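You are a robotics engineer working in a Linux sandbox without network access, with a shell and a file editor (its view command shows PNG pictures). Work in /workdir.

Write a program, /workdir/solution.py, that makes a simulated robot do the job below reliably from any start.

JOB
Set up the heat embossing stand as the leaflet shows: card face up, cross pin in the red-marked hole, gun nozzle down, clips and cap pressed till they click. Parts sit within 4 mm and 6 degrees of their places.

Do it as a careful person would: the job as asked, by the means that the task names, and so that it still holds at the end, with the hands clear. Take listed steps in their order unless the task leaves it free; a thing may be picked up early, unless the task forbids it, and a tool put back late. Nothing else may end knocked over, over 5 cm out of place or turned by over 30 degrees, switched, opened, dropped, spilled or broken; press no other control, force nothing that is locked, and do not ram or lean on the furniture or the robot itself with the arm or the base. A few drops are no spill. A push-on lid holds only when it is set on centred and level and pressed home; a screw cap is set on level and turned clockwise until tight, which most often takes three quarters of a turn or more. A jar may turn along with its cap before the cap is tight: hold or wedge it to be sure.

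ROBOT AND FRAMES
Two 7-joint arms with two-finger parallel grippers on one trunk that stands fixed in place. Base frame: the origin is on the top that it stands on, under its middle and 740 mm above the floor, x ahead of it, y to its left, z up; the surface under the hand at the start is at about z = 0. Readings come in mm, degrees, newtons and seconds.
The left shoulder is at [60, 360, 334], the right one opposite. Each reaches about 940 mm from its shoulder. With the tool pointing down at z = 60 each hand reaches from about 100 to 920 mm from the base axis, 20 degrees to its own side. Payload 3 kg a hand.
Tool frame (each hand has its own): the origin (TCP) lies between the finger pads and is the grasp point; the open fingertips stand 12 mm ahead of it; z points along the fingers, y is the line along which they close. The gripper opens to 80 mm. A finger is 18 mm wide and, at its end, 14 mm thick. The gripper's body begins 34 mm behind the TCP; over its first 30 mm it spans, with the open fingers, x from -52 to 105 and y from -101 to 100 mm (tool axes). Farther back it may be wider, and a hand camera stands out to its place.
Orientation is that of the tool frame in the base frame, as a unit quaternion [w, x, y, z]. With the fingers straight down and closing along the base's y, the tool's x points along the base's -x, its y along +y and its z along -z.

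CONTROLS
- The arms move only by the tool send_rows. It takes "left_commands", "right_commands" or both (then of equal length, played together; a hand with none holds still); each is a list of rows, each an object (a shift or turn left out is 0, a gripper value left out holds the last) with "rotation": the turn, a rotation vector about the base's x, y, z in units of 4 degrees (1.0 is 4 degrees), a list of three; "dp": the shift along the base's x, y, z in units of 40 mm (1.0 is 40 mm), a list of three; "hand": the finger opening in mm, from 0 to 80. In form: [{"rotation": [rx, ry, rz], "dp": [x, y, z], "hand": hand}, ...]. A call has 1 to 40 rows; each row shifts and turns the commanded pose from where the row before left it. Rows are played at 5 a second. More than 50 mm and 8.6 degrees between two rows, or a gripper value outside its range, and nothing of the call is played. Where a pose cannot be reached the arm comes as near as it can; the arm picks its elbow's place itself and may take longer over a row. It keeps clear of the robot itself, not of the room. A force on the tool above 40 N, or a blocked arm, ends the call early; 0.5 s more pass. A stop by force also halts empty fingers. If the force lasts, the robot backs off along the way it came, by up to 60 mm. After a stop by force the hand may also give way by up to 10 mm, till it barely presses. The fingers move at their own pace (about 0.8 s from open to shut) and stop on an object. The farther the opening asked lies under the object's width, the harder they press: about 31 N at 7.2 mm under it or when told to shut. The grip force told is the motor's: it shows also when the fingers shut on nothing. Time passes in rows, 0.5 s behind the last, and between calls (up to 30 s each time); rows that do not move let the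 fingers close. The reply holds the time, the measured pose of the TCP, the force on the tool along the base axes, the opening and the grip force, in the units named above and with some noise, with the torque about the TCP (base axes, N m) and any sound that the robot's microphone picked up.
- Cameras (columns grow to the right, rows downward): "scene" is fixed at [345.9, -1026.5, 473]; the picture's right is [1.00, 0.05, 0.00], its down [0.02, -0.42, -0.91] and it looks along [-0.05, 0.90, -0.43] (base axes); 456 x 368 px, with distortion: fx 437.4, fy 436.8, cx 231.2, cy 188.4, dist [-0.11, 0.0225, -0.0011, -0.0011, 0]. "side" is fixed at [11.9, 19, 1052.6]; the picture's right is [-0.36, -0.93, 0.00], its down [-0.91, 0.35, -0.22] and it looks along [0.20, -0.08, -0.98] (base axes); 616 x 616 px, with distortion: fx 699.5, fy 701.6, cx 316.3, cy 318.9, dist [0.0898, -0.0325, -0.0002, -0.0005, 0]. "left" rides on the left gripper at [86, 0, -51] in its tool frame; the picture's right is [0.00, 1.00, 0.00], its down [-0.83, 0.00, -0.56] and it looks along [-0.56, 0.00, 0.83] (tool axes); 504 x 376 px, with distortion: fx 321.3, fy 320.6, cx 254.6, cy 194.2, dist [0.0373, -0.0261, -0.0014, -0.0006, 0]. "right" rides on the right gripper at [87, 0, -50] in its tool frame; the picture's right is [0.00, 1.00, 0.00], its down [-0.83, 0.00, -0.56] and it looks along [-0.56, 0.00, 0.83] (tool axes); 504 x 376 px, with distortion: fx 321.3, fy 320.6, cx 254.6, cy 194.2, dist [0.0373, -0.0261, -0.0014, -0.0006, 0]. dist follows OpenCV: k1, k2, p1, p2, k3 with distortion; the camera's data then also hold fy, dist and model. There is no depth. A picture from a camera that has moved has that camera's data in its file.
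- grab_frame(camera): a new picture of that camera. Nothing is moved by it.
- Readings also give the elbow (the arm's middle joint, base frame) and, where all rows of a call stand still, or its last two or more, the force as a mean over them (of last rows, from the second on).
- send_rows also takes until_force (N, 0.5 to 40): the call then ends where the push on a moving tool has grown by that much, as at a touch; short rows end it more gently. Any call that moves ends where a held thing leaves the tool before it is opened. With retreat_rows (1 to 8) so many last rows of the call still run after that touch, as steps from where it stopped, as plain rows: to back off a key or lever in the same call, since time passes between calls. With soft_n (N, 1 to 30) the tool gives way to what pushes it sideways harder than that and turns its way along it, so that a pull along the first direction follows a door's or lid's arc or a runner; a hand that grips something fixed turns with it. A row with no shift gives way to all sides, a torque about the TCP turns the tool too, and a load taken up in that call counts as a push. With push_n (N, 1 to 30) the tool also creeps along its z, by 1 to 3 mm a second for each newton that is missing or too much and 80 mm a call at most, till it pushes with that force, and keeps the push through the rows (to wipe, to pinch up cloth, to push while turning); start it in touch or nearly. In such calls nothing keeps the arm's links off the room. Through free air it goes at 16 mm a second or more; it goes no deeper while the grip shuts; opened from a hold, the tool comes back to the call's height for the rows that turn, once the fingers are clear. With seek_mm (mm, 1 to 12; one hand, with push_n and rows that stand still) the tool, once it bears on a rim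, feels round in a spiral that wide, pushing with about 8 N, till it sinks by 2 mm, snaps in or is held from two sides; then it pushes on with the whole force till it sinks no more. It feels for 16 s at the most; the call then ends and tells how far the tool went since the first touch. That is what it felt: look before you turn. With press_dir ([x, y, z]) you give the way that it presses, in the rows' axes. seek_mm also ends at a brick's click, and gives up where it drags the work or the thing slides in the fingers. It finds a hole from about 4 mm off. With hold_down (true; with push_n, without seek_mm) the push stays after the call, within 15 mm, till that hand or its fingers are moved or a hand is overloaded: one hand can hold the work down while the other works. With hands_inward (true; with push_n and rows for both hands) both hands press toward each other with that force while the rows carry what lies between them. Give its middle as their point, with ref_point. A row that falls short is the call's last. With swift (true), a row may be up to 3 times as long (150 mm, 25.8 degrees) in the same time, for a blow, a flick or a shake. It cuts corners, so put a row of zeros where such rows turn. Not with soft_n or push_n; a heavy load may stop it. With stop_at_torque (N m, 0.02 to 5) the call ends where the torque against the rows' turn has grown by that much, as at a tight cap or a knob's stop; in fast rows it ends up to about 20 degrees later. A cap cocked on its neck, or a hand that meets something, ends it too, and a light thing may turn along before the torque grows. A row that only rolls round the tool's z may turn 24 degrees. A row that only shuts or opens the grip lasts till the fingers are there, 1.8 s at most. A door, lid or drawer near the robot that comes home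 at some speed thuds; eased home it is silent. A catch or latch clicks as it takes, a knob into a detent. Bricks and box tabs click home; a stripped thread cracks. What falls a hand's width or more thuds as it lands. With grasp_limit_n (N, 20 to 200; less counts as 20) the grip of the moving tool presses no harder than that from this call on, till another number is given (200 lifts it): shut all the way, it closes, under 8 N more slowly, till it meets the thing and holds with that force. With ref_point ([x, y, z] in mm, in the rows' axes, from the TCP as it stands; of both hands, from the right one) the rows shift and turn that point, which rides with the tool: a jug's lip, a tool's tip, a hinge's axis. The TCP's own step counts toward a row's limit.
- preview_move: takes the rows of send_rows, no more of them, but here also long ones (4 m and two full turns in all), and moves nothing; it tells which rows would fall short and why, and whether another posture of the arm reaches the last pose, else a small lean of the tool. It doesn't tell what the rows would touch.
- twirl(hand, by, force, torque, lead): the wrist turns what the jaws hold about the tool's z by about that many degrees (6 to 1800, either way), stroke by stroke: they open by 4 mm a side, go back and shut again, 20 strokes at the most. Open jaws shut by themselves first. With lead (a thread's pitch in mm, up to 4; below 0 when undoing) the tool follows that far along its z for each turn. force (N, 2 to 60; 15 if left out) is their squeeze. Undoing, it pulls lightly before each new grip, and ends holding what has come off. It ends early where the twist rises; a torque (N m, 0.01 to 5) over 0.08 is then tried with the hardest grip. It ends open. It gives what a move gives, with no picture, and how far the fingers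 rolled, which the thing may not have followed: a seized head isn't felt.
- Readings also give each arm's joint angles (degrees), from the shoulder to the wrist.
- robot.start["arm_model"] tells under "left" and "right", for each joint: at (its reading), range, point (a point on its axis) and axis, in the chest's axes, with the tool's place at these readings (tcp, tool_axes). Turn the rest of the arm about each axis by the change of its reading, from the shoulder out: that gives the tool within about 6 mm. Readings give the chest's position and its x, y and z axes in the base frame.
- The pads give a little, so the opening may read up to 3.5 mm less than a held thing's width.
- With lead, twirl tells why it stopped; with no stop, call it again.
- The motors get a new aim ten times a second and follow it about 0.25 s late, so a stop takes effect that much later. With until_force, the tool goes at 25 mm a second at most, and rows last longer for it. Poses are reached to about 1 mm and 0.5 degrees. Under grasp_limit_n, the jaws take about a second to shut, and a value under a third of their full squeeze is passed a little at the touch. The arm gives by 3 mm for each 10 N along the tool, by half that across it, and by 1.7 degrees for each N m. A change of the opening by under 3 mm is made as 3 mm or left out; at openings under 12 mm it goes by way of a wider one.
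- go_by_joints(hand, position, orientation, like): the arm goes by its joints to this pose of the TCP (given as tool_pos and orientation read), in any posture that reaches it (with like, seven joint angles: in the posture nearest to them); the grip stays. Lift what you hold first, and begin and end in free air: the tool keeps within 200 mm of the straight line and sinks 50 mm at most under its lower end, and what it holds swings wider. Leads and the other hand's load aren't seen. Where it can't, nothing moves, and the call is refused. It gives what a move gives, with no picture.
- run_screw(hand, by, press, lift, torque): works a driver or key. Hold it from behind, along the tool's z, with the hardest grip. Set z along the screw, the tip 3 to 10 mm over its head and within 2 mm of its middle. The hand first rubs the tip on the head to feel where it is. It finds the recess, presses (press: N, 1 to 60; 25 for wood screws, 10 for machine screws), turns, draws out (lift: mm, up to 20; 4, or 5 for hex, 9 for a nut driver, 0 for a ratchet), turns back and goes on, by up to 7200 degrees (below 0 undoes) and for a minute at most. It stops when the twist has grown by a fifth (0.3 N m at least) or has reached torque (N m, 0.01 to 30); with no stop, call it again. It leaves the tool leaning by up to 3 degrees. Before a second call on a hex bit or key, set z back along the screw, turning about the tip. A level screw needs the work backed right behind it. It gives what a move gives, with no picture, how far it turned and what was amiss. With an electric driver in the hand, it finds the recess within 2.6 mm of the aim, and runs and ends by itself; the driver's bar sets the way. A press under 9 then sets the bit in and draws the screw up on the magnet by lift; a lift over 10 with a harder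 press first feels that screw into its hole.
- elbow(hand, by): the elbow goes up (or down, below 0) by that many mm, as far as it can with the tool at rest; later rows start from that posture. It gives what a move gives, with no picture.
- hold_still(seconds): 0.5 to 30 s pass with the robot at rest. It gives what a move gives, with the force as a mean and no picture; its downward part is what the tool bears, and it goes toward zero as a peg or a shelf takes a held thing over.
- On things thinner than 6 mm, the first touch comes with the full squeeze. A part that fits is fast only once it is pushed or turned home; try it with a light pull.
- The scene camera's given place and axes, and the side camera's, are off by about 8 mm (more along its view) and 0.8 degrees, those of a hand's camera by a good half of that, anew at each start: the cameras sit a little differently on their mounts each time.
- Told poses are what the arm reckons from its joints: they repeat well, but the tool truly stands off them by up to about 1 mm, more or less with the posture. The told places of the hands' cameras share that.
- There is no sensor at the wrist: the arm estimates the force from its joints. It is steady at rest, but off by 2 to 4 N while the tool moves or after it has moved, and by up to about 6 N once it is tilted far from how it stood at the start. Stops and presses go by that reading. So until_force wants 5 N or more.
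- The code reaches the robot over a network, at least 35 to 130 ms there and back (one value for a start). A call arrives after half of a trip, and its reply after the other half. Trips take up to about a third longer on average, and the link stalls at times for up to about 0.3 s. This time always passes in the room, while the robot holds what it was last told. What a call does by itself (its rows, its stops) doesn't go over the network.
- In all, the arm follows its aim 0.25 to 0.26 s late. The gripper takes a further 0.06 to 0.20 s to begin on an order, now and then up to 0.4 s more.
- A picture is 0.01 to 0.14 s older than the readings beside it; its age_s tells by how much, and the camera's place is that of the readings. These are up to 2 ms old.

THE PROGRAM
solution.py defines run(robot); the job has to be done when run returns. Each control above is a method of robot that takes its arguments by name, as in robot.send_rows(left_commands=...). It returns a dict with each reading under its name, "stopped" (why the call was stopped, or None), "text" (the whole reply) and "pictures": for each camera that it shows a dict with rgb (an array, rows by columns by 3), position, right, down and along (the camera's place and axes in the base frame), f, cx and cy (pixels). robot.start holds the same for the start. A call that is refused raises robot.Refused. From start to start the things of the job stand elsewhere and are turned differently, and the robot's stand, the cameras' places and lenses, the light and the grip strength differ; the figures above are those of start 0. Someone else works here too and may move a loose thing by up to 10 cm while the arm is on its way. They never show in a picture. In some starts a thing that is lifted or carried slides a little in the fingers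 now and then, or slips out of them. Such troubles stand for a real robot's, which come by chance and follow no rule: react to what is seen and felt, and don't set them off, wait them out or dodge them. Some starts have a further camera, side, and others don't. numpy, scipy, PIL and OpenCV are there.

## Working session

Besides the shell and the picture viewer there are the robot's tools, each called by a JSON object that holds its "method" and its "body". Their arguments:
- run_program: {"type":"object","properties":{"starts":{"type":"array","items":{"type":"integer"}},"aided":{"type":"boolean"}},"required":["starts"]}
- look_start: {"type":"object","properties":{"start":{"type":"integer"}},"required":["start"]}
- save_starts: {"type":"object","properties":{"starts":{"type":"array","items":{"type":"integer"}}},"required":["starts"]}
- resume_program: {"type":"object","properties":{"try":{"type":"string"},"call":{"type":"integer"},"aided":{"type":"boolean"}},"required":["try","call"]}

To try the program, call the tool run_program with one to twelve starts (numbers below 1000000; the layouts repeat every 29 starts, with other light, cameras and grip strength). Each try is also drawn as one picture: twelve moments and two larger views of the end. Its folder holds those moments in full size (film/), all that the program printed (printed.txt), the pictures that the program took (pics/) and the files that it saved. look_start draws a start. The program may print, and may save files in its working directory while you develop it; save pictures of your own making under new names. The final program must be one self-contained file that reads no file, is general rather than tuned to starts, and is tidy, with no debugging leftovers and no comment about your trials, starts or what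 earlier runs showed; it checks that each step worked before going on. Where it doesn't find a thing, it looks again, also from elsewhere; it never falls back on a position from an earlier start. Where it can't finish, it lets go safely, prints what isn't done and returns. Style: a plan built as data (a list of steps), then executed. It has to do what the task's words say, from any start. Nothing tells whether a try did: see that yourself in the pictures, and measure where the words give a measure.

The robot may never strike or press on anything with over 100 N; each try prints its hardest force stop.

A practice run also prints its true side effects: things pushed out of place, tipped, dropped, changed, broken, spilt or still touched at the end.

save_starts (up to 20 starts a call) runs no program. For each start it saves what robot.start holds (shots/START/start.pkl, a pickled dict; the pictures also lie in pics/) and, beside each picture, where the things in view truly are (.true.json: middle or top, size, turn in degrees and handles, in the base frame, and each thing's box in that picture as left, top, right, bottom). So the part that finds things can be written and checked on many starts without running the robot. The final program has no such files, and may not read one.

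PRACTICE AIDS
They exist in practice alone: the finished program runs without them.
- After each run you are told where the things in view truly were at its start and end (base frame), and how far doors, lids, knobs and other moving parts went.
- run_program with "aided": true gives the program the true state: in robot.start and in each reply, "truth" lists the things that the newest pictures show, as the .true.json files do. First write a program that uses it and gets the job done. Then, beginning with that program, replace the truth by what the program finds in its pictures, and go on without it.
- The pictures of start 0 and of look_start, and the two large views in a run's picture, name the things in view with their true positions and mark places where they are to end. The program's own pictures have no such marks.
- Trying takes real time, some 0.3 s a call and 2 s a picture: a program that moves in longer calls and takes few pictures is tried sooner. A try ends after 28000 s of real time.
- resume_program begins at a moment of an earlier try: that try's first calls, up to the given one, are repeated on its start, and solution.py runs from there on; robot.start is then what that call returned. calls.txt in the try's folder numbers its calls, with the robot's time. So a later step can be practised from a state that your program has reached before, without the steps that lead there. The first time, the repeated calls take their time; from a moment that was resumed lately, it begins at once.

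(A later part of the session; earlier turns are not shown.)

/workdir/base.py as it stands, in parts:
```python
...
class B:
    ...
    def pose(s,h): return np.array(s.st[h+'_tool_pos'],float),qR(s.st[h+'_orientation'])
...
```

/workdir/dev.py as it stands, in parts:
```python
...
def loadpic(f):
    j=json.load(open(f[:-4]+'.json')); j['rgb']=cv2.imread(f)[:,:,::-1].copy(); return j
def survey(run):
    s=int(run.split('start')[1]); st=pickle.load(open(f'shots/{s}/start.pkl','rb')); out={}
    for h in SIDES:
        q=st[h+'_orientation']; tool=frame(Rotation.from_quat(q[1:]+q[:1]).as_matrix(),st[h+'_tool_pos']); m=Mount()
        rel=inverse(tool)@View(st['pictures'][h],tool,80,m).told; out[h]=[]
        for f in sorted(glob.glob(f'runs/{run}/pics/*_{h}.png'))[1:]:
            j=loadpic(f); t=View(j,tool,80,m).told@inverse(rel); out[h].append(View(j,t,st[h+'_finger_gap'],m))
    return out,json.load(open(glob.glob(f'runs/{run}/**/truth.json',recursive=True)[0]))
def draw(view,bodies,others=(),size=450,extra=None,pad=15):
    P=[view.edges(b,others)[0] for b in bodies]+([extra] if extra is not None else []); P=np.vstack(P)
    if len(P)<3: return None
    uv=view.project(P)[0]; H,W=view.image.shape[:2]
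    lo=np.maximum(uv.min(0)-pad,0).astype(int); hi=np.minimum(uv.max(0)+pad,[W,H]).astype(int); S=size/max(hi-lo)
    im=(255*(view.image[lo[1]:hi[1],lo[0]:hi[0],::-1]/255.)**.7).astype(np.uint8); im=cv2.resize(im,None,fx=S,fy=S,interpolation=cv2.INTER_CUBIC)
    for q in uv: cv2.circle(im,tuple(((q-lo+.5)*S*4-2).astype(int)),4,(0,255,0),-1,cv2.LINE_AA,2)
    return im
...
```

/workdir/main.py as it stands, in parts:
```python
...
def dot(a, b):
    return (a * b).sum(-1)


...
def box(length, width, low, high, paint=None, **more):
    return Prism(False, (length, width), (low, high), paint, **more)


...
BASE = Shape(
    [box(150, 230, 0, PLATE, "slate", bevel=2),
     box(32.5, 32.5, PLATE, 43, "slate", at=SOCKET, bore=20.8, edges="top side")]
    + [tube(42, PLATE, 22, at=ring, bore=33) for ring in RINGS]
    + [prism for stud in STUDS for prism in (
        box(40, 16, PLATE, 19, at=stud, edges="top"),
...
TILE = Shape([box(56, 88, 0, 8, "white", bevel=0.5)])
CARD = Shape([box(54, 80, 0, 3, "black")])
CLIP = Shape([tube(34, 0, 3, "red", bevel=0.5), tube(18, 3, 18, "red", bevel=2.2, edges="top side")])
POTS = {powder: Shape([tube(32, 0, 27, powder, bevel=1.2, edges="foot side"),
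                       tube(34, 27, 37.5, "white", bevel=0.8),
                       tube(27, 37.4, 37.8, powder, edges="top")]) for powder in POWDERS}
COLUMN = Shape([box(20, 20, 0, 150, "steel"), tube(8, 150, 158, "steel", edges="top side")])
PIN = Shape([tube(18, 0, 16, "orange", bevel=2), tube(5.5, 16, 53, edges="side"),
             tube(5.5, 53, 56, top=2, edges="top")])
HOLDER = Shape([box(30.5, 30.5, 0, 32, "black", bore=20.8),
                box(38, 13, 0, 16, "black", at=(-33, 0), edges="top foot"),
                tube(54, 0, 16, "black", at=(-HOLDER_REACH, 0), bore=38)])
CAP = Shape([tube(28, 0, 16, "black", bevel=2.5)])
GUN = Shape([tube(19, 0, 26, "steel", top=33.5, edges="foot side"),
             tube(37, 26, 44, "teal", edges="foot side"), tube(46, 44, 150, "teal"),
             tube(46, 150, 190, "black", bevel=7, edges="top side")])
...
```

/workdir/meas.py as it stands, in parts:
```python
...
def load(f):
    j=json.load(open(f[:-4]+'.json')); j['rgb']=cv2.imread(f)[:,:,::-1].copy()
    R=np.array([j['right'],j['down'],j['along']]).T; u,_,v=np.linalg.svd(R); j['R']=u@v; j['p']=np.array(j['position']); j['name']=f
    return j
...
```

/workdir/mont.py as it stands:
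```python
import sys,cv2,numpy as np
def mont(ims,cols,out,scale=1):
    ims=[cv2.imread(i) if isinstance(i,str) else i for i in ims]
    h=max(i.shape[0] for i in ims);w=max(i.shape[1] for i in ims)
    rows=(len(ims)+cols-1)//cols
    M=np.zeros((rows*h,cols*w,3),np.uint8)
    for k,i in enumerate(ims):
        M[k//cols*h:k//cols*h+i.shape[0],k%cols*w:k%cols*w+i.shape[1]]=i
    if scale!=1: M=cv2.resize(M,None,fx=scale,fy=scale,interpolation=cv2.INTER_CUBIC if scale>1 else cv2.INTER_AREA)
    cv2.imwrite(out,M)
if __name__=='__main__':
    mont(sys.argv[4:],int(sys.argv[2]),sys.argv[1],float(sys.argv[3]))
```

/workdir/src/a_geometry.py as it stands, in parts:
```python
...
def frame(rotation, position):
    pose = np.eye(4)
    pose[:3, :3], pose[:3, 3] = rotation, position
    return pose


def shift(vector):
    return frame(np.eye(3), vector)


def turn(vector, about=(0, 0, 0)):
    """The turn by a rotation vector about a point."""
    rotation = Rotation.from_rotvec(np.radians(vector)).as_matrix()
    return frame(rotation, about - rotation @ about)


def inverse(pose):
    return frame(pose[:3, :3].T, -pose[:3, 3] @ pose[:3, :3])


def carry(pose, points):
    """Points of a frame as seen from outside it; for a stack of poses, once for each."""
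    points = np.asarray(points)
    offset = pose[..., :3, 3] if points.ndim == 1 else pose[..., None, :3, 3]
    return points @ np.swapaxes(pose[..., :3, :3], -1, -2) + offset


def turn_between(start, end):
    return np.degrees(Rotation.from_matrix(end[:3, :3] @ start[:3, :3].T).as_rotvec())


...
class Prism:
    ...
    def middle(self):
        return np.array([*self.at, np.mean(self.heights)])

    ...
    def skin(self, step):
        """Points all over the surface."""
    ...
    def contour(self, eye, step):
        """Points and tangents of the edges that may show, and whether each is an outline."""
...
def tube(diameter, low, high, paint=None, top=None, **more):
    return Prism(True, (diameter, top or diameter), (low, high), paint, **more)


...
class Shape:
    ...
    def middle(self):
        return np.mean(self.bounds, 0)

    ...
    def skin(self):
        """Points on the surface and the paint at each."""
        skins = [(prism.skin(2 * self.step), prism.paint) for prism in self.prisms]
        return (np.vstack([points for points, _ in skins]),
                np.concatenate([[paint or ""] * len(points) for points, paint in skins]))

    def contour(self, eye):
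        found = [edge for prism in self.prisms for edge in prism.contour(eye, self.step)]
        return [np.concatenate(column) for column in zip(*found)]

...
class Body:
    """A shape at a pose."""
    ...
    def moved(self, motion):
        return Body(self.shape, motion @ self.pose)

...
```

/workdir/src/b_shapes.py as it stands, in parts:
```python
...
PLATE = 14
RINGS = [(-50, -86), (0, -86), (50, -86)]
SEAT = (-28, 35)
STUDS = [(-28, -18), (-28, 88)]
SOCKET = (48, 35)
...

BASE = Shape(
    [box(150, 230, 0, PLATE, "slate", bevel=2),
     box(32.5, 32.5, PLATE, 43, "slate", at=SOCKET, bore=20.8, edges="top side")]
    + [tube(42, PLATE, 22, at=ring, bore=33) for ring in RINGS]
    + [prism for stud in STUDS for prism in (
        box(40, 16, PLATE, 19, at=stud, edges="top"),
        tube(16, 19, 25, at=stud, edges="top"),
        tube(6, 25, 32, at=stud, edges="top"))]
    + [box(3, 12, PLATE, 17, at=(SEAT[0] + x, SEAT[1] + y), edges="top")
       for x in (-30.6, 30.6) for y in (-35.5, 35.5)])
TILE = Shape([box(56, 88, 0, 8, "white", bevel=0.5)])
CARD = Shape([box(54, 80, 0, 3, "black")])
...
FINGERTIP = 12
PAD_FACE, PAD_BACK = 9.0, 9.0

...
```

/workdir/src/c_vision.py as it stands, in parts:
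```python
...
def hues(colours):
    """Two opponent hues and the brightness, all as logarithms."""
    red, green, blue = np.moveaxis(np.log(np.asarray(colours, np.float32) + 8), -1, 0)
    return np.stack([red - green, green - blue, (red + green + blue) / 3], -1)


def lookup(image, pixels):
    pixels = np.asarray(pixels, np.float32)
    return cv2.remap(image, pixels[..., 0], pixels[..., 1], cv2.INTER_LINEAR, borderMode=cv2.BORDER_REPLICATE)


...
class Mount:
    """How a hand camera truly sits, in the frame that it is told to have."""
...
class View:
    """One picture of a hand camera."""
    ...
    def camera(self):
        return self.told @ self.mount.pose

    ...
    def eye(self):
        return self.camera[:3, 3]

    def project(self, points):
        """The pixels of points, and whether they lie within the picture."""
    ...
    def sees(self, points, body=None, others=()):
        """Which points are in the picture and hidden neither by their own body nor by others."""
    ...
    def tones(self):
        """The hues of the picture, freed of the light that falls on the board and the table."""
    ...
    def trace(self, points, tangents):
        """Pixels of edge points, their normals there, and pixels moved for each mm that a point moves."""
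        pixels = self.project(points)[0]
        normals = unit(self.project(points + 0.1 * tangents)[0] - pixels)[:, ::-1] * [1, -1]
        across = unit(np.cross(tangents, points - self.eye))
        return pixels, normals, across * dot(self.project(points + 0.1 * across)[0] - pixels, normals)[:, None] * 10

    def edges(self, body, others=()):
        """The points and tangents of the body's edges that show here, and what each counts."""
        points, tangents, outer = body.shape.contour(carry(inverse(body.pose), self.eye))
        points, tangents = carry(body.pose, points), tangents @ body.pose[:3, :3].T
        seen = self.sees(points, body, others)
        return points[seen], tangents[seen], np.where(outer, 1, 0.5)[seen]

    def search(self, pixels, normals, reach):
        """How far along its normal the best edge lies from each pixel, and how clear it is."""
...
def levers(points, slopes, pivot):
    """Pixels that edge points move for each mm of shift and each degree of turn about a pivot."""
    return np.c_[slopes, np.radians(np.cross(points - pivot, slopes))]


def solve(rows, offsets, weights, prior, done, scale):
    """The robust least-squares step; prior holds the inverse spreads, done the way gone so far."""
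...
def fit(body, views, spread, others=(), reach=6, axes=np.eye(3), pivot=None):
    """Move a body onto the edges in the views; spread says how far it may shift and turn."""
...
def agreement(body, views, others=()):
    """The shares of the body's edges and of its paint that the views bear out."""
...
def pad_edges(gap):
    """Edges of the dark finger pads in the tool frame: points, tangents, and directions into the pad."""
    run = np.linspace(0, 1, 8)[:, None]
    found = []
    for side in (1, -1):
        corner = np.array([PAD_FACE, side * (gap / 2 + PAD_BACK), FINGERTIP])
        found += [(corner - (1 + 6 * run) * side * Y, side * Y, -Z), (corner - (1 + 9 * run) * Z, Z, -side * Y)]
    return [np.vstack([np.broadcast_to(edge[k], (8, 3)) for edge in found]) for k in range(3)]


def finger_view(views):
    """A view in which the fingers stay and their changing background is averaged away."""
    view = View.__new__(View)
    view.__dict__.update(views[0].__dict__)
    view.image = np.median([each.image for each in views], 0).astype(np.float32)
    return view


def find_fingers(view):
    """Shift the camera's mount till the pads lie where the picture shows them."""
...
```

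```bash
cd /workdir; cat >> src/c_vision.py <<'E'
def calibrate(base, views):
    """Fit the base and the mounts of the cameras together; the finger pads anchor each mount."""
    mounts = list({view.mount: None for view in views})
    pads = [finger_view([view for view in views if view.mount is mount]) for mount in mounts]
    prior = np.diag([0.01, 0.01, 0.01, 50, 50, 0.01] + ([0.1] * 3 + [2] * 3) * len(mounts))
    done = np.zeros(len(prior))
    for pixels in (10, 7, 5, 3, 2, 2):
        columns = []
        for view in views + pads:
            if view in pads:
                points, tangents, _ = pad_edges(view.gap)
                points, tangents, counts = carry(view.tool, points), tangents @ view.tool[:3, :3].T, 20
            else:
                points, tangents, counts = view.edges(base)
            if len(points):
                spots, normals, slopes = view.trace(points, tangents)
                offsets, clear = view.search(spots, normals, min(pixels, 3) if view in pads else pixels)
                rows = np.zeros((len(points), len(mounts) + 1, 6))
                rows[:, 0] = levers(points, slopes, base.middle) * (view not in pads)
                rows[:, 1 + mounts.index(view.mount)] = -levers(points, slopes, view.eye) @ np.kron(
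                    np.eye(2), view.camera[:3, :3])
                columns.append((rows.reshape(len(points), -1), offsets, clear * counts))
        step = solve(*map(np.concatenate, zip(*columns)), prior, done, 0.2 + pixels / 6)
        done += step
        base = base.moved(shift(step[:3]) @ turn(step[3:6], base.middle))
        for mount, change in zip(mounts, step[6:].reshape(-1, 6)):
            mount.pose = mount.pose @ shift(change[:3]) @ turn(change[3:])
    return base


E
cat >> dev.py <<'E'
def calibrated(run):
    V,T=survey(run); b=[x for x in T if x['name']=='stand base'][0]['centre']
    for h in V: find_fingers(finger_view(V[h]))
    allv=V['left']+V['right']; return V,allv,T,calibrate(Body(BASE,shift([b[0],b[1],9])),allv)
def dims(make,par,cases,reach=(3,2,2),spread=(3,3,3,.01,.01,3)):
    "make(par)->Shape; cases: list of (pose,views,others). fits par"
    from scipy.optimize import least_squares
    par=dict(par); keys=list(par); cases=[list(c) for c in cases]
    for pix in reach:
        sh=make(par); A=[];B=[]; res=[]
        alt=[make({**par,k:par[k]+1e-3}) for k in keys]
        for a in alt: a.step=sh.step
        H=np.eye(len(keys))*1e-2; gsum=np.zeros(len(keys))
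        for c in cases:
            body=fit(Body(sh,c[0]),c[1],spread,c[2],pix); c[0]=body.pose; rows=[];O=[];W=[]
            for v in c[1]:
                e=carry(inverse(body.pose),v.eye); P0,T0,out=sh.contour(e); P=carry(body.pose,P0); ok=v.sees(P,body,c[2])
                if ok.sum()<2: continue
                alts=[a.contour(e)[0] for a in alt]
                if any(len(x)!=len(P0) for x in alts): continue
                uv,n,g=v.trace(P[ok],T0[ok]@body.pose[:3,:3].T); o,cl=v.search(uv,n,pix)
                J=np.array([dot((x-P0)[ok]@body.pose[:3,:3].T,g)/1e-3 for x in alts]).T
                rows.append(np.c_[J,levers(P[ok],g,body.middle)]);O.append(o);W.append(cl/(1+(o/.5)**2))
            if not rows: continue
            R=np.vstack(rows);O=np.concatenate(O);W=np.concatenate(W); n=len(keys); res.append(O[W>.1])
            M=R.T*W@R+np.diag([0]*n+list(4/np.array(spread)**2)); g=R.T*W@O; K=M[:n,n:]@np.linalg.inv(M[n:,n:])
            H+=M[:n,:n]-K@M[n:,:n]; gsum+=g[:n]-K@g[n:]
        st=np.linalg.solve(H,gsum)*1.3; par={k:par[k]+d for k,d in zip(keys,st)}
    sd=np.sqrt(np.diag(np.linalg.inv(H)))*.5
    print('med %.2f'%np.median(abs(np.concatenate(res))),' '.join(f'{k}={par[k]:.2f}±{s:.2f}' for k,s in zip(keys,sd)))
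    return par,cases
E
cat > t1.py <<'E'
from dev import *
# pad back from several gaps
st=pickle.load(open('shots/1/start.pkl','rb')); q=st['left_orientation']; tool=frame(Rotation.from_quat(q[1:]+q[:1]).as_matrix(),st['left_tool_pos']); m=Mount()
rel=inverse(tool)@View(st['pictures']['left'],tool,80,m).told
m.pose=shift([.6,-.7,14.6])@turn(np.array([.17,-.19,-.4])); vs=[]
for n,g in ((6,60),(8,40),(10,20),(13,0),(15,72)):
    j=loadpic(f'runs/007_start1/pics/{n:03d}_left.png'); vs.append(View(j,View(j,tool,80,m).told@inverse(rel),g,m))
for v in vs:
    P,Tn,_=pad_edges(v.gap); d=np.zeros(3)
    for pix in (10,6,3,2):
        sg=np.sign(P[:,1]); Q=P+np.c_[0*sg,d[0]+sg*d[1],0*sg+d[2]]
        uv,n,g=v.trace(carry(v.tool,Q),Tn@v.tool[:3,:3].T); o,cl=v.search(uv,n,pix); g=g@v.tool[:3,:3]
        d+=solve(np.c_[g[:,1],g[:,1]*sg,g[:,2]],o,cl,np.eye(3)*.01,np.zeros(3),.2+pix/6)
    print(v.gap,d)
os.system('grep -i gap runs/007_start1/printed.txt | head -5 | cut -c1-160')
C=[]
for s in range(12):
    V,A,T,base=calibrated(f'009_start{s}'); b=[x for x in T if x['name']=='stand base'][0]['centre']
    print(s,base.pose[:3,3]-[b[0],b[1],9],turn_between(np.eye(4),base.pose)[2].round(2),*[turn_between(np.eye(4),V[h][0].mount.pose) for h in V],np.round(agreement(base,A),2)); C.append((base.pose,A,[]))
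def mk(p): return Shape([box(p['L'],p['W'],0,14,'slate',bevel=p['bv']),box(p['co'],p['co'],14,p['ch'],at=(p['cx'],p['cy']),bore=p['ci'],edges='top side')]
 +[tube(p['ro'],14,p['rh'],at=(k*p['rs'],p['ry']),bore=p['ri']) for k in (-1,0,1)]
 +[q for k in (-1,1) for at in [(p['tx'],p['ty']+k*p['sy'])] for q in (box(p['ba'],p['bb'],14,p['bh'],at=at,edges='top'),tube(p['sd'],19,p['sh'],at=at,edges='top'),tube(p['pd'],25,p['ph'],at=at,edges='top'))]
 +[box(3,12,14,p['uh'],at=(p['tx']+a*p['ux'],p['ty']+b*p['uy']),edges='top') for a in (-1,1) for b in (-1,1)])
dims(mk,dict(L=150,W=230,bv=2,co=32.5,ch=43,cx=48,cy=35,ci=20.8,ro=42,rh=22,rs=50,ry=-86,ri=33,tx=-28,ty=35,sy=53,ba=40,bb=16,bh=19,sd=16,sh=25,pd=6,ph=32,uh=17,ux=30.6,uy=35.5),C)
E
python3 t1.py
```

```text
gap t 5.6 [549.0, 154.2, 230.2] F [0.5, 1.0, 0.5] M [-0.13, 0.23, -0.01] gap 60.0 0.0 ['taken']
gap t 7.9 [549.0, 154.2, 230.2] F [0.5, 0.9, 0.3] M [-0.11, 0.23, 0.0] gap 40.1 0.1 ['taken']
gap t 10.1 [549.0, 154.2, 230.2] F [0.3, 1.1, 0.6] M [-0.15, 0.22, 0.0] gap 19.9 0.0 ['taken']
gap t 12.3 [549.0, 154.2, 230.2] F [0.5, 0.9, 0.6] M [-0.12, 0.23, 0.0] gap 0.0 27.8 ['taken']
gap t 14.9 [549.0, 154.2, 230.1] F [0.4, 0.9, 0.6] M [-0.11, 0.22, 0.0] gap 71.5 0.1 ['taken']
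60 [0.59 0.56 1.4 ]
40 [ 0.62  0.54 -1.08]
20 [ 0.59  0.47 -0.33]
0 [ 0.57 -0.7  -0.  ]
72 [0.6  0.41 0.12]
0 [ 0.55 -0.96 -2.44] 0.09 [-0.47 -0.1  -0.09] [-0.38 -0.14 -0.08] [0.62 0.31]
1 [-0.22  0.   -2.71] 0.11 [ 0.08 -0.11 -0.37] [ 0.06 -0.21 -0.09] [0.58 0.25]
2 [-0.78  0.03 -2.93] 0.02 [-0.29 -0.39  0.31] [0.39 0.44 0.45] [0.69 0.26]
3 [ 0.98 -0.47 -2.21] 0.03 [0.19 0.73 0.32] [ 0.28  0.58 -0.37] [0.63 0.25]
4 [-0.43 -0.85 -2.61] 0.05 [-0.23 -0.06  0.06] [-0.03 -0.28 -0.21] [0.69 0.26]
5 [ 0.45 -0.78 -2.51] 0.06 [-0.16 -0.11 -0.26] [-0.46 -0.2   0.34] [0.66 0.22]
6 [-1.33 -0.21 -3.12] 0.11 [ 0.11  0.19 -0.12] [-0.03 -0.01 -0.05] [0.66 0.26]
7 [-0.19 -0.24 -2.11] 0.16 [0.21 0.5  0.08] [ 0.03 -0.04  0.34] [0.66 0.25]
8 [ 0.45 -0.28 -2.92] 0.03 [-0.01  0.09 -0.01] [-0.41 -0.24 -0.2 ] [0.62 0.26]
9 [ 0.86 -0.26 -2.49] 0.04 [-0.3   0.44  0.57] [-0.67  0.37 -0.29] [0.68 0.31]
10 [ 0.06 -0.89 -2.25] 0.05 [-0.22  0.12  0.03] [-0.21 -0.01 -0.56] [0.64 0.32]
11 [-0.34  0.18 -3.13] 0.07 [ 0.11  0.32 -0.07] [0.07 0.46 0.03] [0.64 0.26]
med 0.36 L=149.44±0.03 W=228.95±0.04 bv=0.62±0.06 co=32.66±0.03 ch=42.28±0.06 cx=47.85±0.03 cy=34.83±0.02 ci=20.83±0.04 ro=42.09±0.02 rh=20.96±0.03 rs=50.05±0.01 ry=-86.12±0.01 ri=32.94±0.02 tx=-28.20±0.02 ty=34.87±0.02 sy=52.95±0.01 ba=39.68±0.04 bb=15.66±0.03 bh=18.37±0.05 sd=15.93±0.03 sh=24.36±0.06 pd=5.75±0.04 ph=31.36±0.06 uh=16.20±0.07 ux=30.68±0.02 uy=35.97±0.03
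```

```bash
cd /workdir; sed -i 's/^PAD_FACE, PAD_BACK = 9.0, 9.0/PAD_FACE, PAD_BACK = 9.0, 9.35/' src/b_shapes.py; cat > t1.py <<'E'
from dev import *
def mk(p): return Shape([box(p['L'],p['W'],0,p['h'],'slate',bevel=p['bv'],edges='top'),box(p['L2'],p['W2'],0,1,edges='foot'),box(p['co'],p['co'],14,p['ch'],at=(p['cx'],p['cy']),bore=p['ci'],edges='top side')]
 +[tube(p['ro'],14,p['rh'],at=(k*p['rs'],p['ry']),bore=p['ri']) for k in (-1,0,1)]
 +[q for k in (-1,1) for at in [(p['tx'],p['ty']+k*p['sy'])] for q in (box(p['ba'],p['bb'],14,p['bh'],at=at,edges='top'),tube(p['sd'],19,25,at=at,edges='top'),tube(p['pd'],25,p['ph'],at=at,edges='top'))]
 +[box(3,12,14,p['uh'],at=(p['tx']+a*p['ux'],p['ty']+b*p['uy']),edges='top') for a in (-1,1) for b in (-1,1)])
par=dict(L=149.5,W=229,L2=150,W2=230,h=14,bv=.6,co=32.5,ch=43,cx=48,cy=35,ci=20.8,ro=42,rh=21.7,rs=50,ry=-86,ri=33,tx=-28,ty=35,sy=53,ba=40,bb=16,bh=19,sd=16,pd=6,ph=32,uh=17,ux=30.6,uy=36)
for it in range(2):
    import dev; dev.BASE=mk(par); C=[]; E=[]
    for s in range(12):
        V,A,T,base=calibrated(f'009_start{s}'); b=[x for x in T if x['name']=='stand base'][0]['centre']
        E.append(base.pose[:3,3]-[b[0],b[1],9]); C.append((base.pose,A,[]))
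    print(np.mean(E,0),np.std(E,0))
    par,C=dims(mk,par,C)
mont([draw(v,[Body(mk(par),c[0])],size=900) for c in (C[0],C[5]) for v in c[1][4:5]],2,'v/a.png')
E
python3 t1.py
```

```text
[-0.02 -0.39 -1.88] [0.65 0.33 0.34]
med 0.34 L=148.95±0.05 W=228.58±0.05 L2=149.53±5.00 W2=229.14±5.00 h=12.40±0.05 bv=-1.80±0.09 co=32.67±0.03 ch=42.11±0.06 cx=47.80±0.03 cy=34.91±0.02 ci=20.83±0.04 ro=42.10±0.02 rh=20.88±0.04 rs=50.04±0.01 ry=-86.04±0.02 ri=32.92±0.02 tx=-28.25±0.02 ty=34.93±0.02 sy=52.91±0.01 ba=39.67±0.04 bb=15.66±0.03 bh=18.32±0.06 sd=15.93±0.03 pd=5.78±0.04 ph=31.32±0.07 uh=16.29±0.07 ux=30.67±0.02 uy=35.99±0.03
[ 0.08 -0.31 -1.32] [0.62 0.31 0.32]
med 0.34 L=148.63±0.05 W=228.31±0.05 L2=149.53±5.00 W2=229.14±5.00 h=12.05±0.05 bv=-2.64±0.09 co=32.69±0.03 ch=42.06±0.06 cx=47.73±0.03 cy=34.91±0.02 ci=20.82±0.04 ro=42.09±0.02 rh=20.84±0.04 rs=50.04±0.01 ry=-86.04±0.02 ri=32.92±0.02 tx=-28.31±0.02 ty=34.91±0.02 sy=52.90±0.01 ba=39.67±0.04 bb=15.64±0.03 bh=18.29±0.06 sd=15.92±0.03 pd=5.68±0.04 ph=31.17±0.07 uh=16.25±0.07 ux=30.66±0.02 uy=35.99±0.03
```

View /workdir/v/a.png

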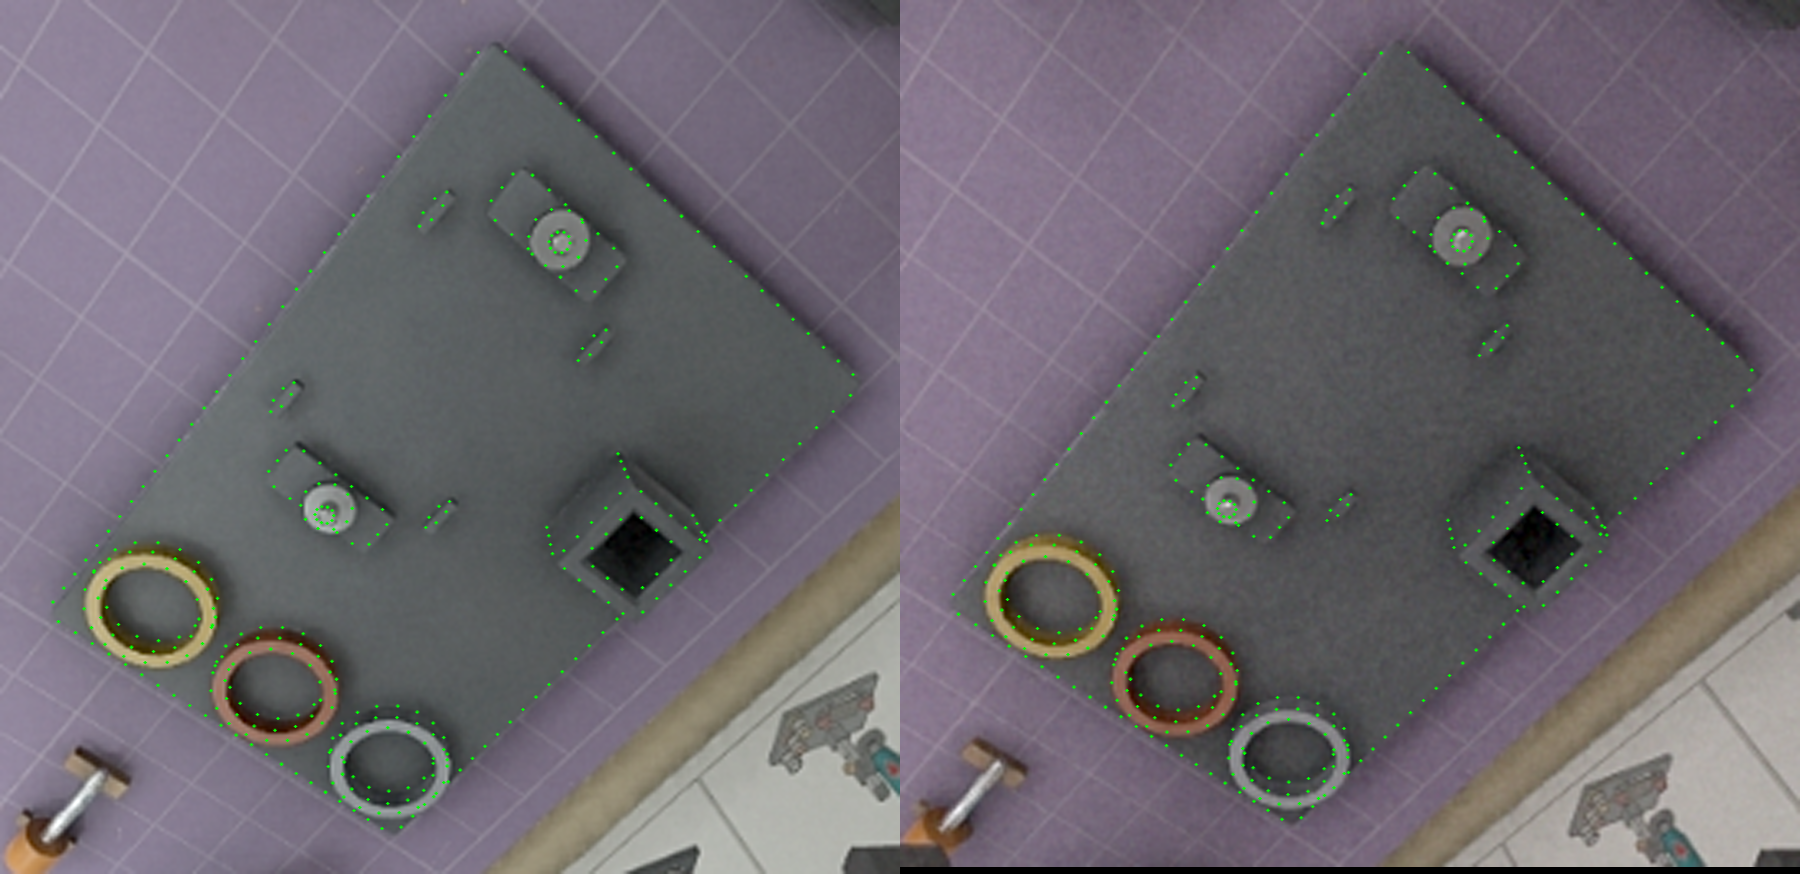

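```bash
cd /workdir; cat > t1.py <<'E'
from dev import *
def dfit(v):
    P,Tn,_=pad_edges(v.gap); d=np.zeros(3)
    for pix in (10,6,3,2):
        sg=np.sign(P[:,1]); Q=P+np.c_[0*sg,d[0]+sg*d[1],0*sg+d[2]]
        uv,n,g=v.trace(carry(v.tool,Q),Tn@v.tool[:3,:3].T); o,cl=v.search(uv,n,pix); g=g@v.tool[:3,:3]
        d+=solve(np.c_[g[:,1],g[:,1]*sg,g[:,2]],o,cl,np.eye(3)*.01,np.zeros(3),.2+pix/6)
    return d
out=[]
for s in (0,5,11):
    V,A,T,base=calibrated(f'009_start{s}')
    for h in V:
        v=finger_view(V[h]); print(s,h,v.mount.pose[:3,3],dfit(v),v.gap,carry(inverse(v.tool),v.told[:3,3]))
        out.append(draw(v,[],size=1700,extra=carry(v.tool,pad_edges(v.gap)[0])))
mont(out[:4],1,'v/a.png')
E
python3 t1.py
```

```text
0 left [ 2.94 -1.91  0.29] [-0. -0.  0.] 80.1 [ 85.5   -0.83 -50.47]
0 right [ 4.16  5.16 -6.65] [-0.    0.02 -0.01] 80.1 [ 87.   -0.2 -48.9]
5 left [-0.76 -6.28 -7.17] [-0. -0. -0.] 80.2 [ 85.3  -0.3 -50.5]
5 right [-5.74 -0.34 11.44] [ 0.    0.01 -0.01] 80.2 [ 86.6  -0.2 -49.8]
11 left [0.78 2.49 9.29] [ 0.  0. -0.] 79.9 [ 86.3   1.  -50.6]
11 right [ 3.33 -5.08  6.26] [ 0.   -0.01  0.  ] 79.9 [ 86.1   0.  -49.8]
```

View /workdir/v/a.png

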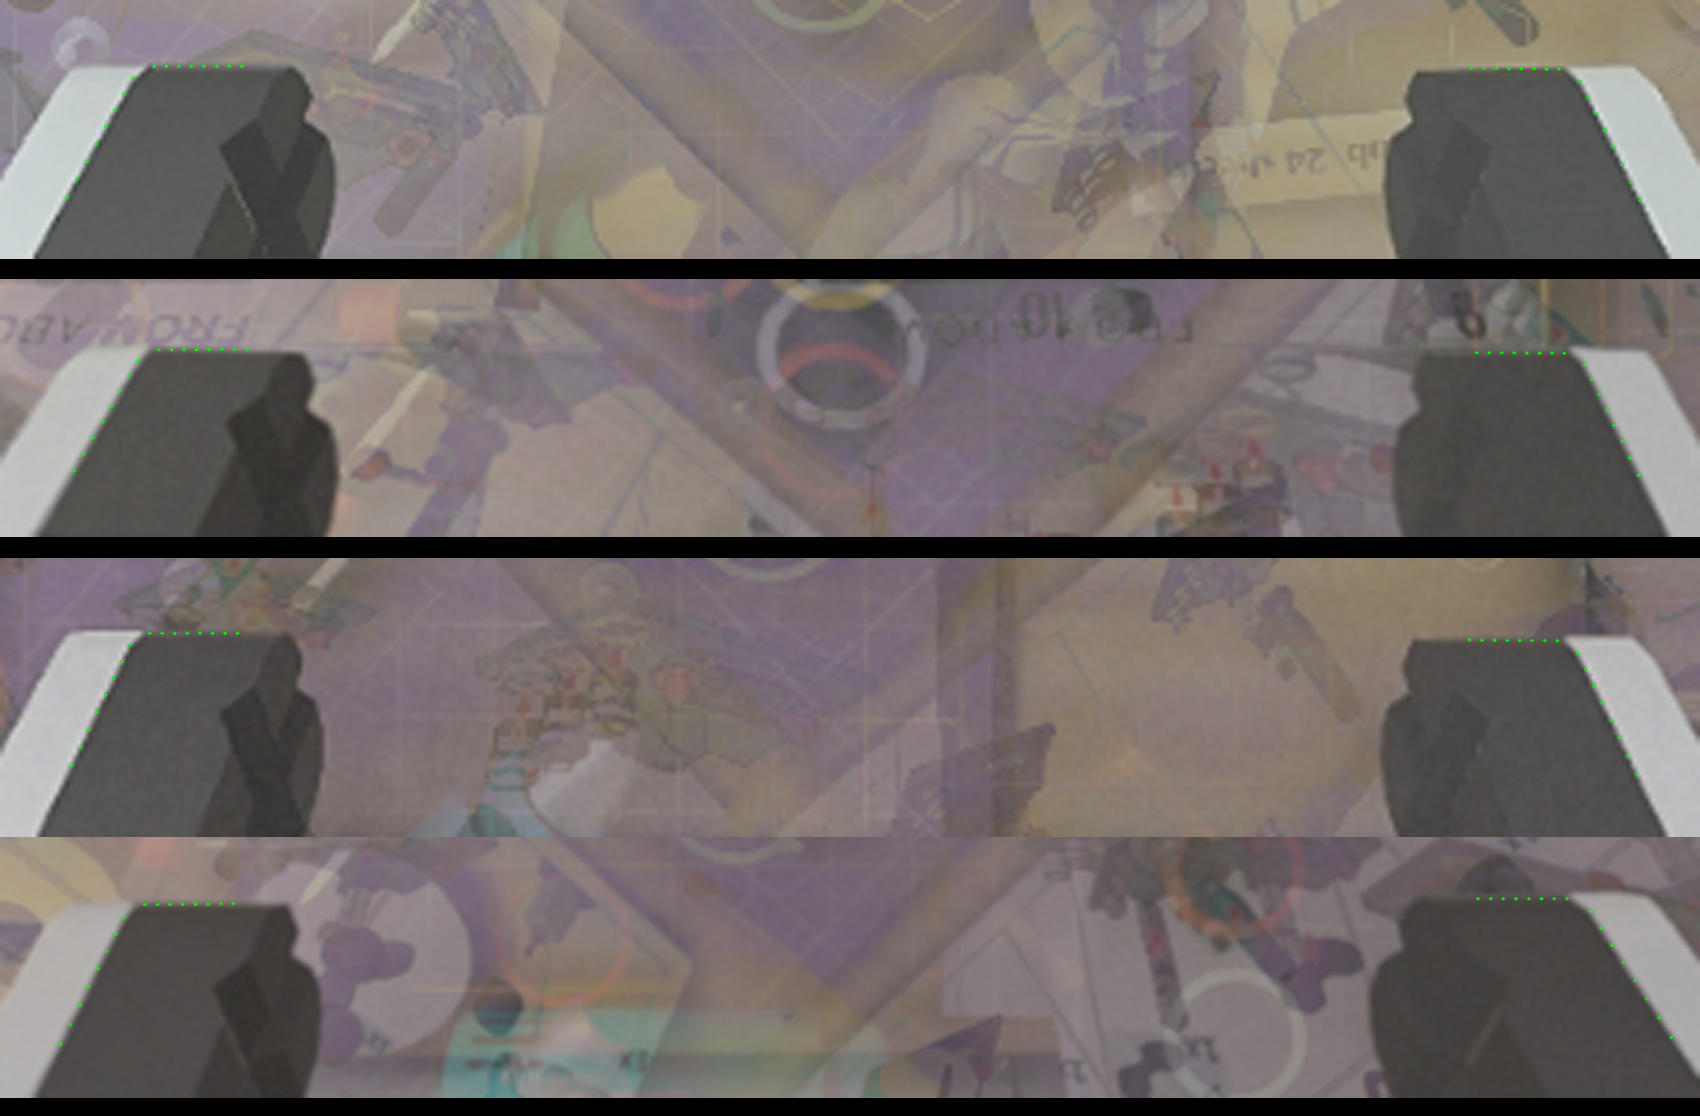

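```bash
cd /workdir; python3 - <<'E'
import re
s=open('src/b_shapes.py').read()
s=s.replace("PAD_FACE, PAD_BACK = 9.0, 9.35","PAD_CORNER = np.array([9.0, 9.35, 10.0])")
a=s.index('BASE = Shape('); b=s.index('TILE = ')
s=s[:a]+'''BASE = Shape(
    [box(149.6, 229.2, 0, PLATE, "slate", bevel=0.8),
     box(32.6, 32.6, PLATE, 43, "slate", at=SOCKET, bore=20.8, edges="top side")]
    + [tube(42, PLATE, 21.8, at=ring, bore=33) for ring in RINGS]
    + [prism for stud in STUDS for prism in (
        box(39.7, 15.7, PLATE, 19, at=stud, edges="top"),
        tube(16, 19, 25, at=stud, edges="top"),
        tube(5.8, 25, 32, at=stud, edges="top"))]
    + [box(3, 12, PLATE, 17, at=(SEAT[0] + x, SEAT[1] + y), edges="top")
       for x in (-30.6, 30.6) for y in (-36, 36)])
'''+s[b:]
open('src/b_shapes.py','w').write(s)
s=open('src/c_vision.py').read()
s=s.replace("np.array([PAD_FACE, side * (gap / 2 + PAD_BACK), FINGERTIP])","(PAD_CORNER + gap / 2 * Y) * [1, side, 1]")
s=s.replace("(corner - (1 + 9 * run) * Z, Z, -side * Y)","(corner - (1 + 8 * run) * Z, Z, -side * Y)")
open('src/c_vision.py','w').write(s)
E
cat > t1.py <<'E'
from dev import *
E=[];D=[];C=[]
for s in range(12):
    V,A,T,body=calibrated(f'009_start{s}'); b=[x for x in T if x['name']=='stand base'][0]['centre']; E.append(body.pose[:3,3]-[b[0],b[1],9])
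    m0={h:V[h][0].camera for h in V}
    for pix in (3,2,2,2):
        R=[];O=[];W=[]
        for k,h in enumerate(V):
            for v in V[h]:
                P,Tn,c=v.edges(body)
                if not len(P): continue
                uv,n,g=v.trace(P,Tn); o,cl=v.search(uv,n,pix); r=np.zeros((len(P),18)); r[:,:6]=levers(P,g,body.middle)
                r[:,6+6*k:12+6*k]=-levers(P,g,v.eye)@np.kron(np.eye(2),v.camera[:3,:3]); R.append(r);O.append(o);W.append(cl*c)
        st=solve(np.vstack(R),np.concatenate(O),np.concatenate(W),np.diag([.01,.01,.01,100,100,.01]+[.01]*12),np.zeros(18),0.2+pix/6)
        body=body.moved(shift(st[:3])@turn(st[3:6],body.middle))
        for k,h in enumerate(V): m=V[h][0].mount; m.pose=m.pose@shift(st[6+6*k:9+6*k])@turn(st[9+6*k:12+6*k])
    C.append(body.pose[:3,3]-[b[0],b[1],9])
    for h in V:
        v=V[h][0]; d=inverse(v.tool)@v.camera@inverse(m0[h])@v.tool; D.append([*d[:3,3],*turn_between(np.eye(4),d)])
for x in (E,C,D): print(np.mean(x,0),np.std(x,0))
E
python3 t1.py
```

```text
[ 0.04 -0.39 -0.18] [0.65 0.34 0.34]
[ 0.05 -0.35 -0.07] [0.69 0.38 1.63]
[-0.33  0.3  -0.21  0.04  0.07  0.05] [0.67 0.57 1.64 0.08 0.17 0.1 ]
```

```bash
cd /workdir; cat > t1.py <<'E'
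from dev import *
def tp(t):
    n=t['name']; c=np.array(t['centre'],float); yaw=turn(Z*(t['yaw']+90)); flat=t['tilt']==0
    def at(sh,R): return Body(sh,shift(c)@R@shift(-sh.middle))
    if n=='cross pin': return 'pin',at(PIN,turn(-90*X))
    if 'gun' in n: return 'gun',at(GUN,turn(90*X))
    if not flat: return None,None
    for k,sh in (('tile',TILE),('card',CARD),('clip',CLIP),('holder',HOLDER),('cap',CAP),('square',COLUMN),*POTS.items()):
        if k in n:
            b=at(sh,yaw); lo=b.pose[2,3]; b.pose[2,3]=min((0,9,18),key=lambda z:abs(z-lo)); return k,b
    return None,None
C={};P={}
for s in range(12):
    V,A,T,base=calibrated(f'009_start{s}'); B=[(k,b) for k,b in map(tp,T) if k]+[('base',base)]
    for k,b in B:
        o=[x for _,x in B if x is not b]; vs=[v for v in A if v.sees(b.middle[None])[0]]
        f=fit(b,vs,(3,3,.01,.01,.01,3),o,4); C.setdefault(k,[]).append((f.pose,vs,o,agreement(f,vs,o),f.middle-b.middle))
        for v in vs:
            pts,pa=f.points,f.shape.skin[1]; ok=v.sees(pts,f,o)
            for p in set(pa[ok])-{''}:
                P.setdefault((k,p),[]).append(np.median(lookup(v.tones,v.project(pts[ok&(pa==p)])[0][None])[0],0))
    for v in A[:3]:
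        t=hues(v.image); 
        for p,m in (('purple',(t[...,0]>.1)&(t[...,1]<-.15)),('wood',(t[...,0]>.05)&(t[...,0]<.35)&(t[...,1]>.2)&(t[...,1]<.55))): P.setdefault(('raw',p),[]).append(np.median(t[m],0)); P.setdefault(('norm',p),[]).append(np.median(v.tones[m],0))
def col(t): g=t[2]+(t[1]-t[0])/3; return np.round(np.exp([g+t[0],g,g-t[1]])-8)
for k,x in P.items(): x=np.array(x); print(k,col(np.nanmedian(x,0)),np.nanmedian(x,0),np.nanstd(x,0))
for k,c in C.items(): print(k,len(c),np.mean([x[3] for x in c],0),np.min([x[3] for x in c],0),np.mean([x[4] for x in c],0),np.std([x[4] for x in c],0))
pickle.dump({k:[(x[0]) for x in c] for k,c in C.items()},open('v/c.pkl','wb'))
sp=(3,3,.01,.01,.01,3)
def go(k,mk,**p): print(k,end=' '); dims(mk,p,[c[:3] for kk in k.split() for c in C[kk]],spread=sp)
go('tile',lambda p:Shape([box(p['a'],p['b'],0,p['h'],bevel=.5)]),a=56,b=88,h=8)
go('card',lambda p:Shape([box(p['a'],p['b'],0,p['h'])]),a=54,b=80,h=3)
go('clip',lambda p:Shape([tube(p['d'],0,p['h'],bevel=.5),tube(p['k'],3,p['t'],bevel=p['bv'],edges='top side')]),d=34,h=3,k=18,t=18,bv=2.2)
go('cap',lambda p:Shape([tube(p['d'],0,p['h'],bevel=p['bv'])]),d=28,h=16,bv=2.5)
go('gold copper silver',lambda p:Shape([tube(p['d'],0,27,bevel=1.2,edges='foot side'),tube(p['l'],p['l0'],p['h'],bevel=.8),tube(p['c'],37,p['ch'],edges='top')]),d=32,l=34,l0=27,h=37.5,c=27,ch=37.8)
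go('holder',lambda p:Shape([box(p['s'],p['s'],0,p['h'],bore=p['b']),box(38,p['w'],0,p['bh'],at=(-33,0),edges='top foot'),tube(p['r'],0,p['rh'],at=(-p['a'],0),bore=p['ri'])]),s=30.5,h=32,b=20.8,w=13,bh=16,r=54,rh=16,a=76,ri=38)
go('square',lambda p:Shape([box(p['s'],p['s'],0,p['h']),tube(p['d'],150,p['t'],edges='top side')]),s=20,h=150,d=8,t=158)
E
python3 t1.py 2>&1 | grep -v Warn
```

```text
Traceback (most recent call last):
  File "/workdir/t1.py", line 14, in <module>
    V,A,T,base=calibrated(f'009_start{s}'); B=[(k,b) for k,b in map(tp,T) if k]+[('base',base)]
                                                                ~~~^^^^^^
  File "/workdir/t1.py", line 3, in tp
    n=t['name']; c=np.array(t['centre'],float); yaw=turn(Z*(t['yaw']+90)); flat=t['tilt']==0
                                                            ~^^^^^^^
KeyError: 'yaw'
```

```bash
cd /workdir; sed -i "s/    n=t\['name'\]; c=/    if 'yaw' not in t: return None,None\n    n=t['name']; c=/" t1.py; python3 t1.py 2>&1 | grep -v Warn
```

```text
('gold', np.str_('white')) [161. 140. 156.] [ 0.13 -0.11  5.08] [0.02 0.12 0.07]
('gold', np.str_('gold')) [156. 122.  99.] [0.23 0.2  4.88] [0.05 0.11 0.09]
('copper', np.str_('white')) [165. 141. 155.] [ 0.15 -0.09  5.08] [0.03 0.13 0.1 ]
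('copper', np.str_('copper')) [135.  96.  87.] [0.32 0.09 4.72] [0.07 0.14 0.13]
('tile', np.str_('white')) [187. 167. 185.] [ 0.11 -0.1   5.23] [0.03 0.11 0.07]
('card', np.str_('black')) [77. 68. 65.] [0.12 0.04 4.35] [0.03 0.08 0.09]
('square', np.str_('steel')) [121.  91. 106.] [ 0.26 -0.14  4.73] [0.05 0.09 0.04]
('pin', np.str_('orange')) [116.  69.  58.] [0.47 0.15 4.45] [0.04 0.14 0.15]
('holder', np.str_('black')) [52. 45. 57.] [ 0.13 -0.21  4.08] [0.03 0.11 0.14]
('gun', np.str_('black')) [80. 72. 72.] [ 0.1  -0.01  4.41] [0.04 0.1  0.13]
('gun', np.str_('teal')) [ 78. 126. 155.] [-0.45 -0.19  4.81] [0.09 0.11 0.09]
('gun', np.str_('steel')) [111.  90. 115.] [ 0.19 -0.23  4.73] [0.04 0.14 0.08]
('clip', np.str_('red')) [147.  54.  46.] [0.91 0.14 4.39] [0.05 0.08 0.07]
('cap', np.str_('black')) [58. 50. 51.] [ 0.14 -0.03  4.11] [0.02 0.16 0.09]
('base', np.str_('slate')) [78. 71. 86.] [ 0.09 -0.17  4.46] [0.02 0.09 0.1 ]
('raw', 'purple') [91. 76. 95.] [ 0.17 -0.2   4.55] [0.03 0.02 0.1 ]
('norm', 'purple') [122.  99. 115.] [ 0.2  -0.14  4.78] [0.03 0.1  0.05]
('raw', 'wood') [136. 117.  88.] [0.15 0.26 4.79] [0.03 0.02 0.12]
('norm', 'wood') [166. 138.  98.] [0.17 0.32 4.94] [0.03 0.09 0.02]
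('silver', np.str_('silver')) [149. 133. 160.] [ 0.11 -0.17  5.05] [0.03 0.12 0.1 ]
('silver', np.str_('white')) [165. 143. 167.] [ 0.14 -0.15  5.11] [0.03 0.12 0.08]
gold 8 [0.79 0.24] [0.68 0.21] [ 0.08 -0.44 -0.  ] [0.57 0.37 0.  ]
copper 10 [0.75 0.28] [0.65 0.2 ] [-0.06 -0.49 -0.  ] [0.81 0.5  0.  ]
tile 10 [0.77 0.39] [0.67 0.3 ] [-0.41 -0.53 -0.  ] [0.89 0.52 0.  ]
card 12 [0.67 0.31] [0.57 0.27] [-0.05 -0.38 -0.  ] [0.95 0.52 0.  ]
square 12 [0.44 0.11] [0.38 0.06] [-0.24 -0.21 -0.  ] [0.6  0.38 0.  ]
pin 12 [0.71 0.17] [0.66 0.11] [ 0.19 -0.69  0.  ] [0.65 0.38 0.  ]
holder 12 [0.7  0.34] [0.54 0.28] [-0.71 -0.48 -0.  ] [0.98 0.42 0.  ]
gun 12 [0.78 0.18] [0.75 0.16] [-0.36 -0.43 -0.  ] [0.74 0.45 0.  ]
clip 19 [0.82 0.56] [0.73 0.46] [-0.35 -0.4  -0.  ] [0.79 0.57 0.  ]
cap 10 [0.78 0.28] [0.69 0.17] [ 0.38 -0.64 -0.  ] [0.71 0.53 0.  ]
base 12 [0.66 0.24] [0.6  0.17] [ 0.01 -0.   -0.  ] [0.03 0.03 0.  ]
silver 10 [0.73 0.34] [0.62 0.27] [-0.1 -0.5 -0. ] [0.57 0.29 0.  ]
tile med 0.30 a=56.02±0.04 b=88.01±0.05 h=6.77±0.06
card med 0.40 a=55.31±0.03 b=80.37±0.03 h=0.92±0.05
Traceback (most recent call last):
  File "/workdir/t1.py", line 34, in <module>
    go('clip',lambda p:Shape([tube(p['d'],0,p['h'],bevel=.5),tube(p['k'],3,p['t'],bevel=p['bv'],edges='top side')]),d=34,h=3,k=18,t=18,bv=2.2)
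    ~~^^^^^^^^^^^^^^^^^^^^^^^^^^^^^^^^^^^^^^^^^^^^^^^^^^^^^^^^^^^^^^^^^^^^^^^^^^^^^^^^^^^^^^^^^^^^^^^^^^^^^^^^^^^^^^^^^^^^^^^^^^^^^^^^^^^^^^^^
TypeError: go() got multiple values for argument 'k'
```

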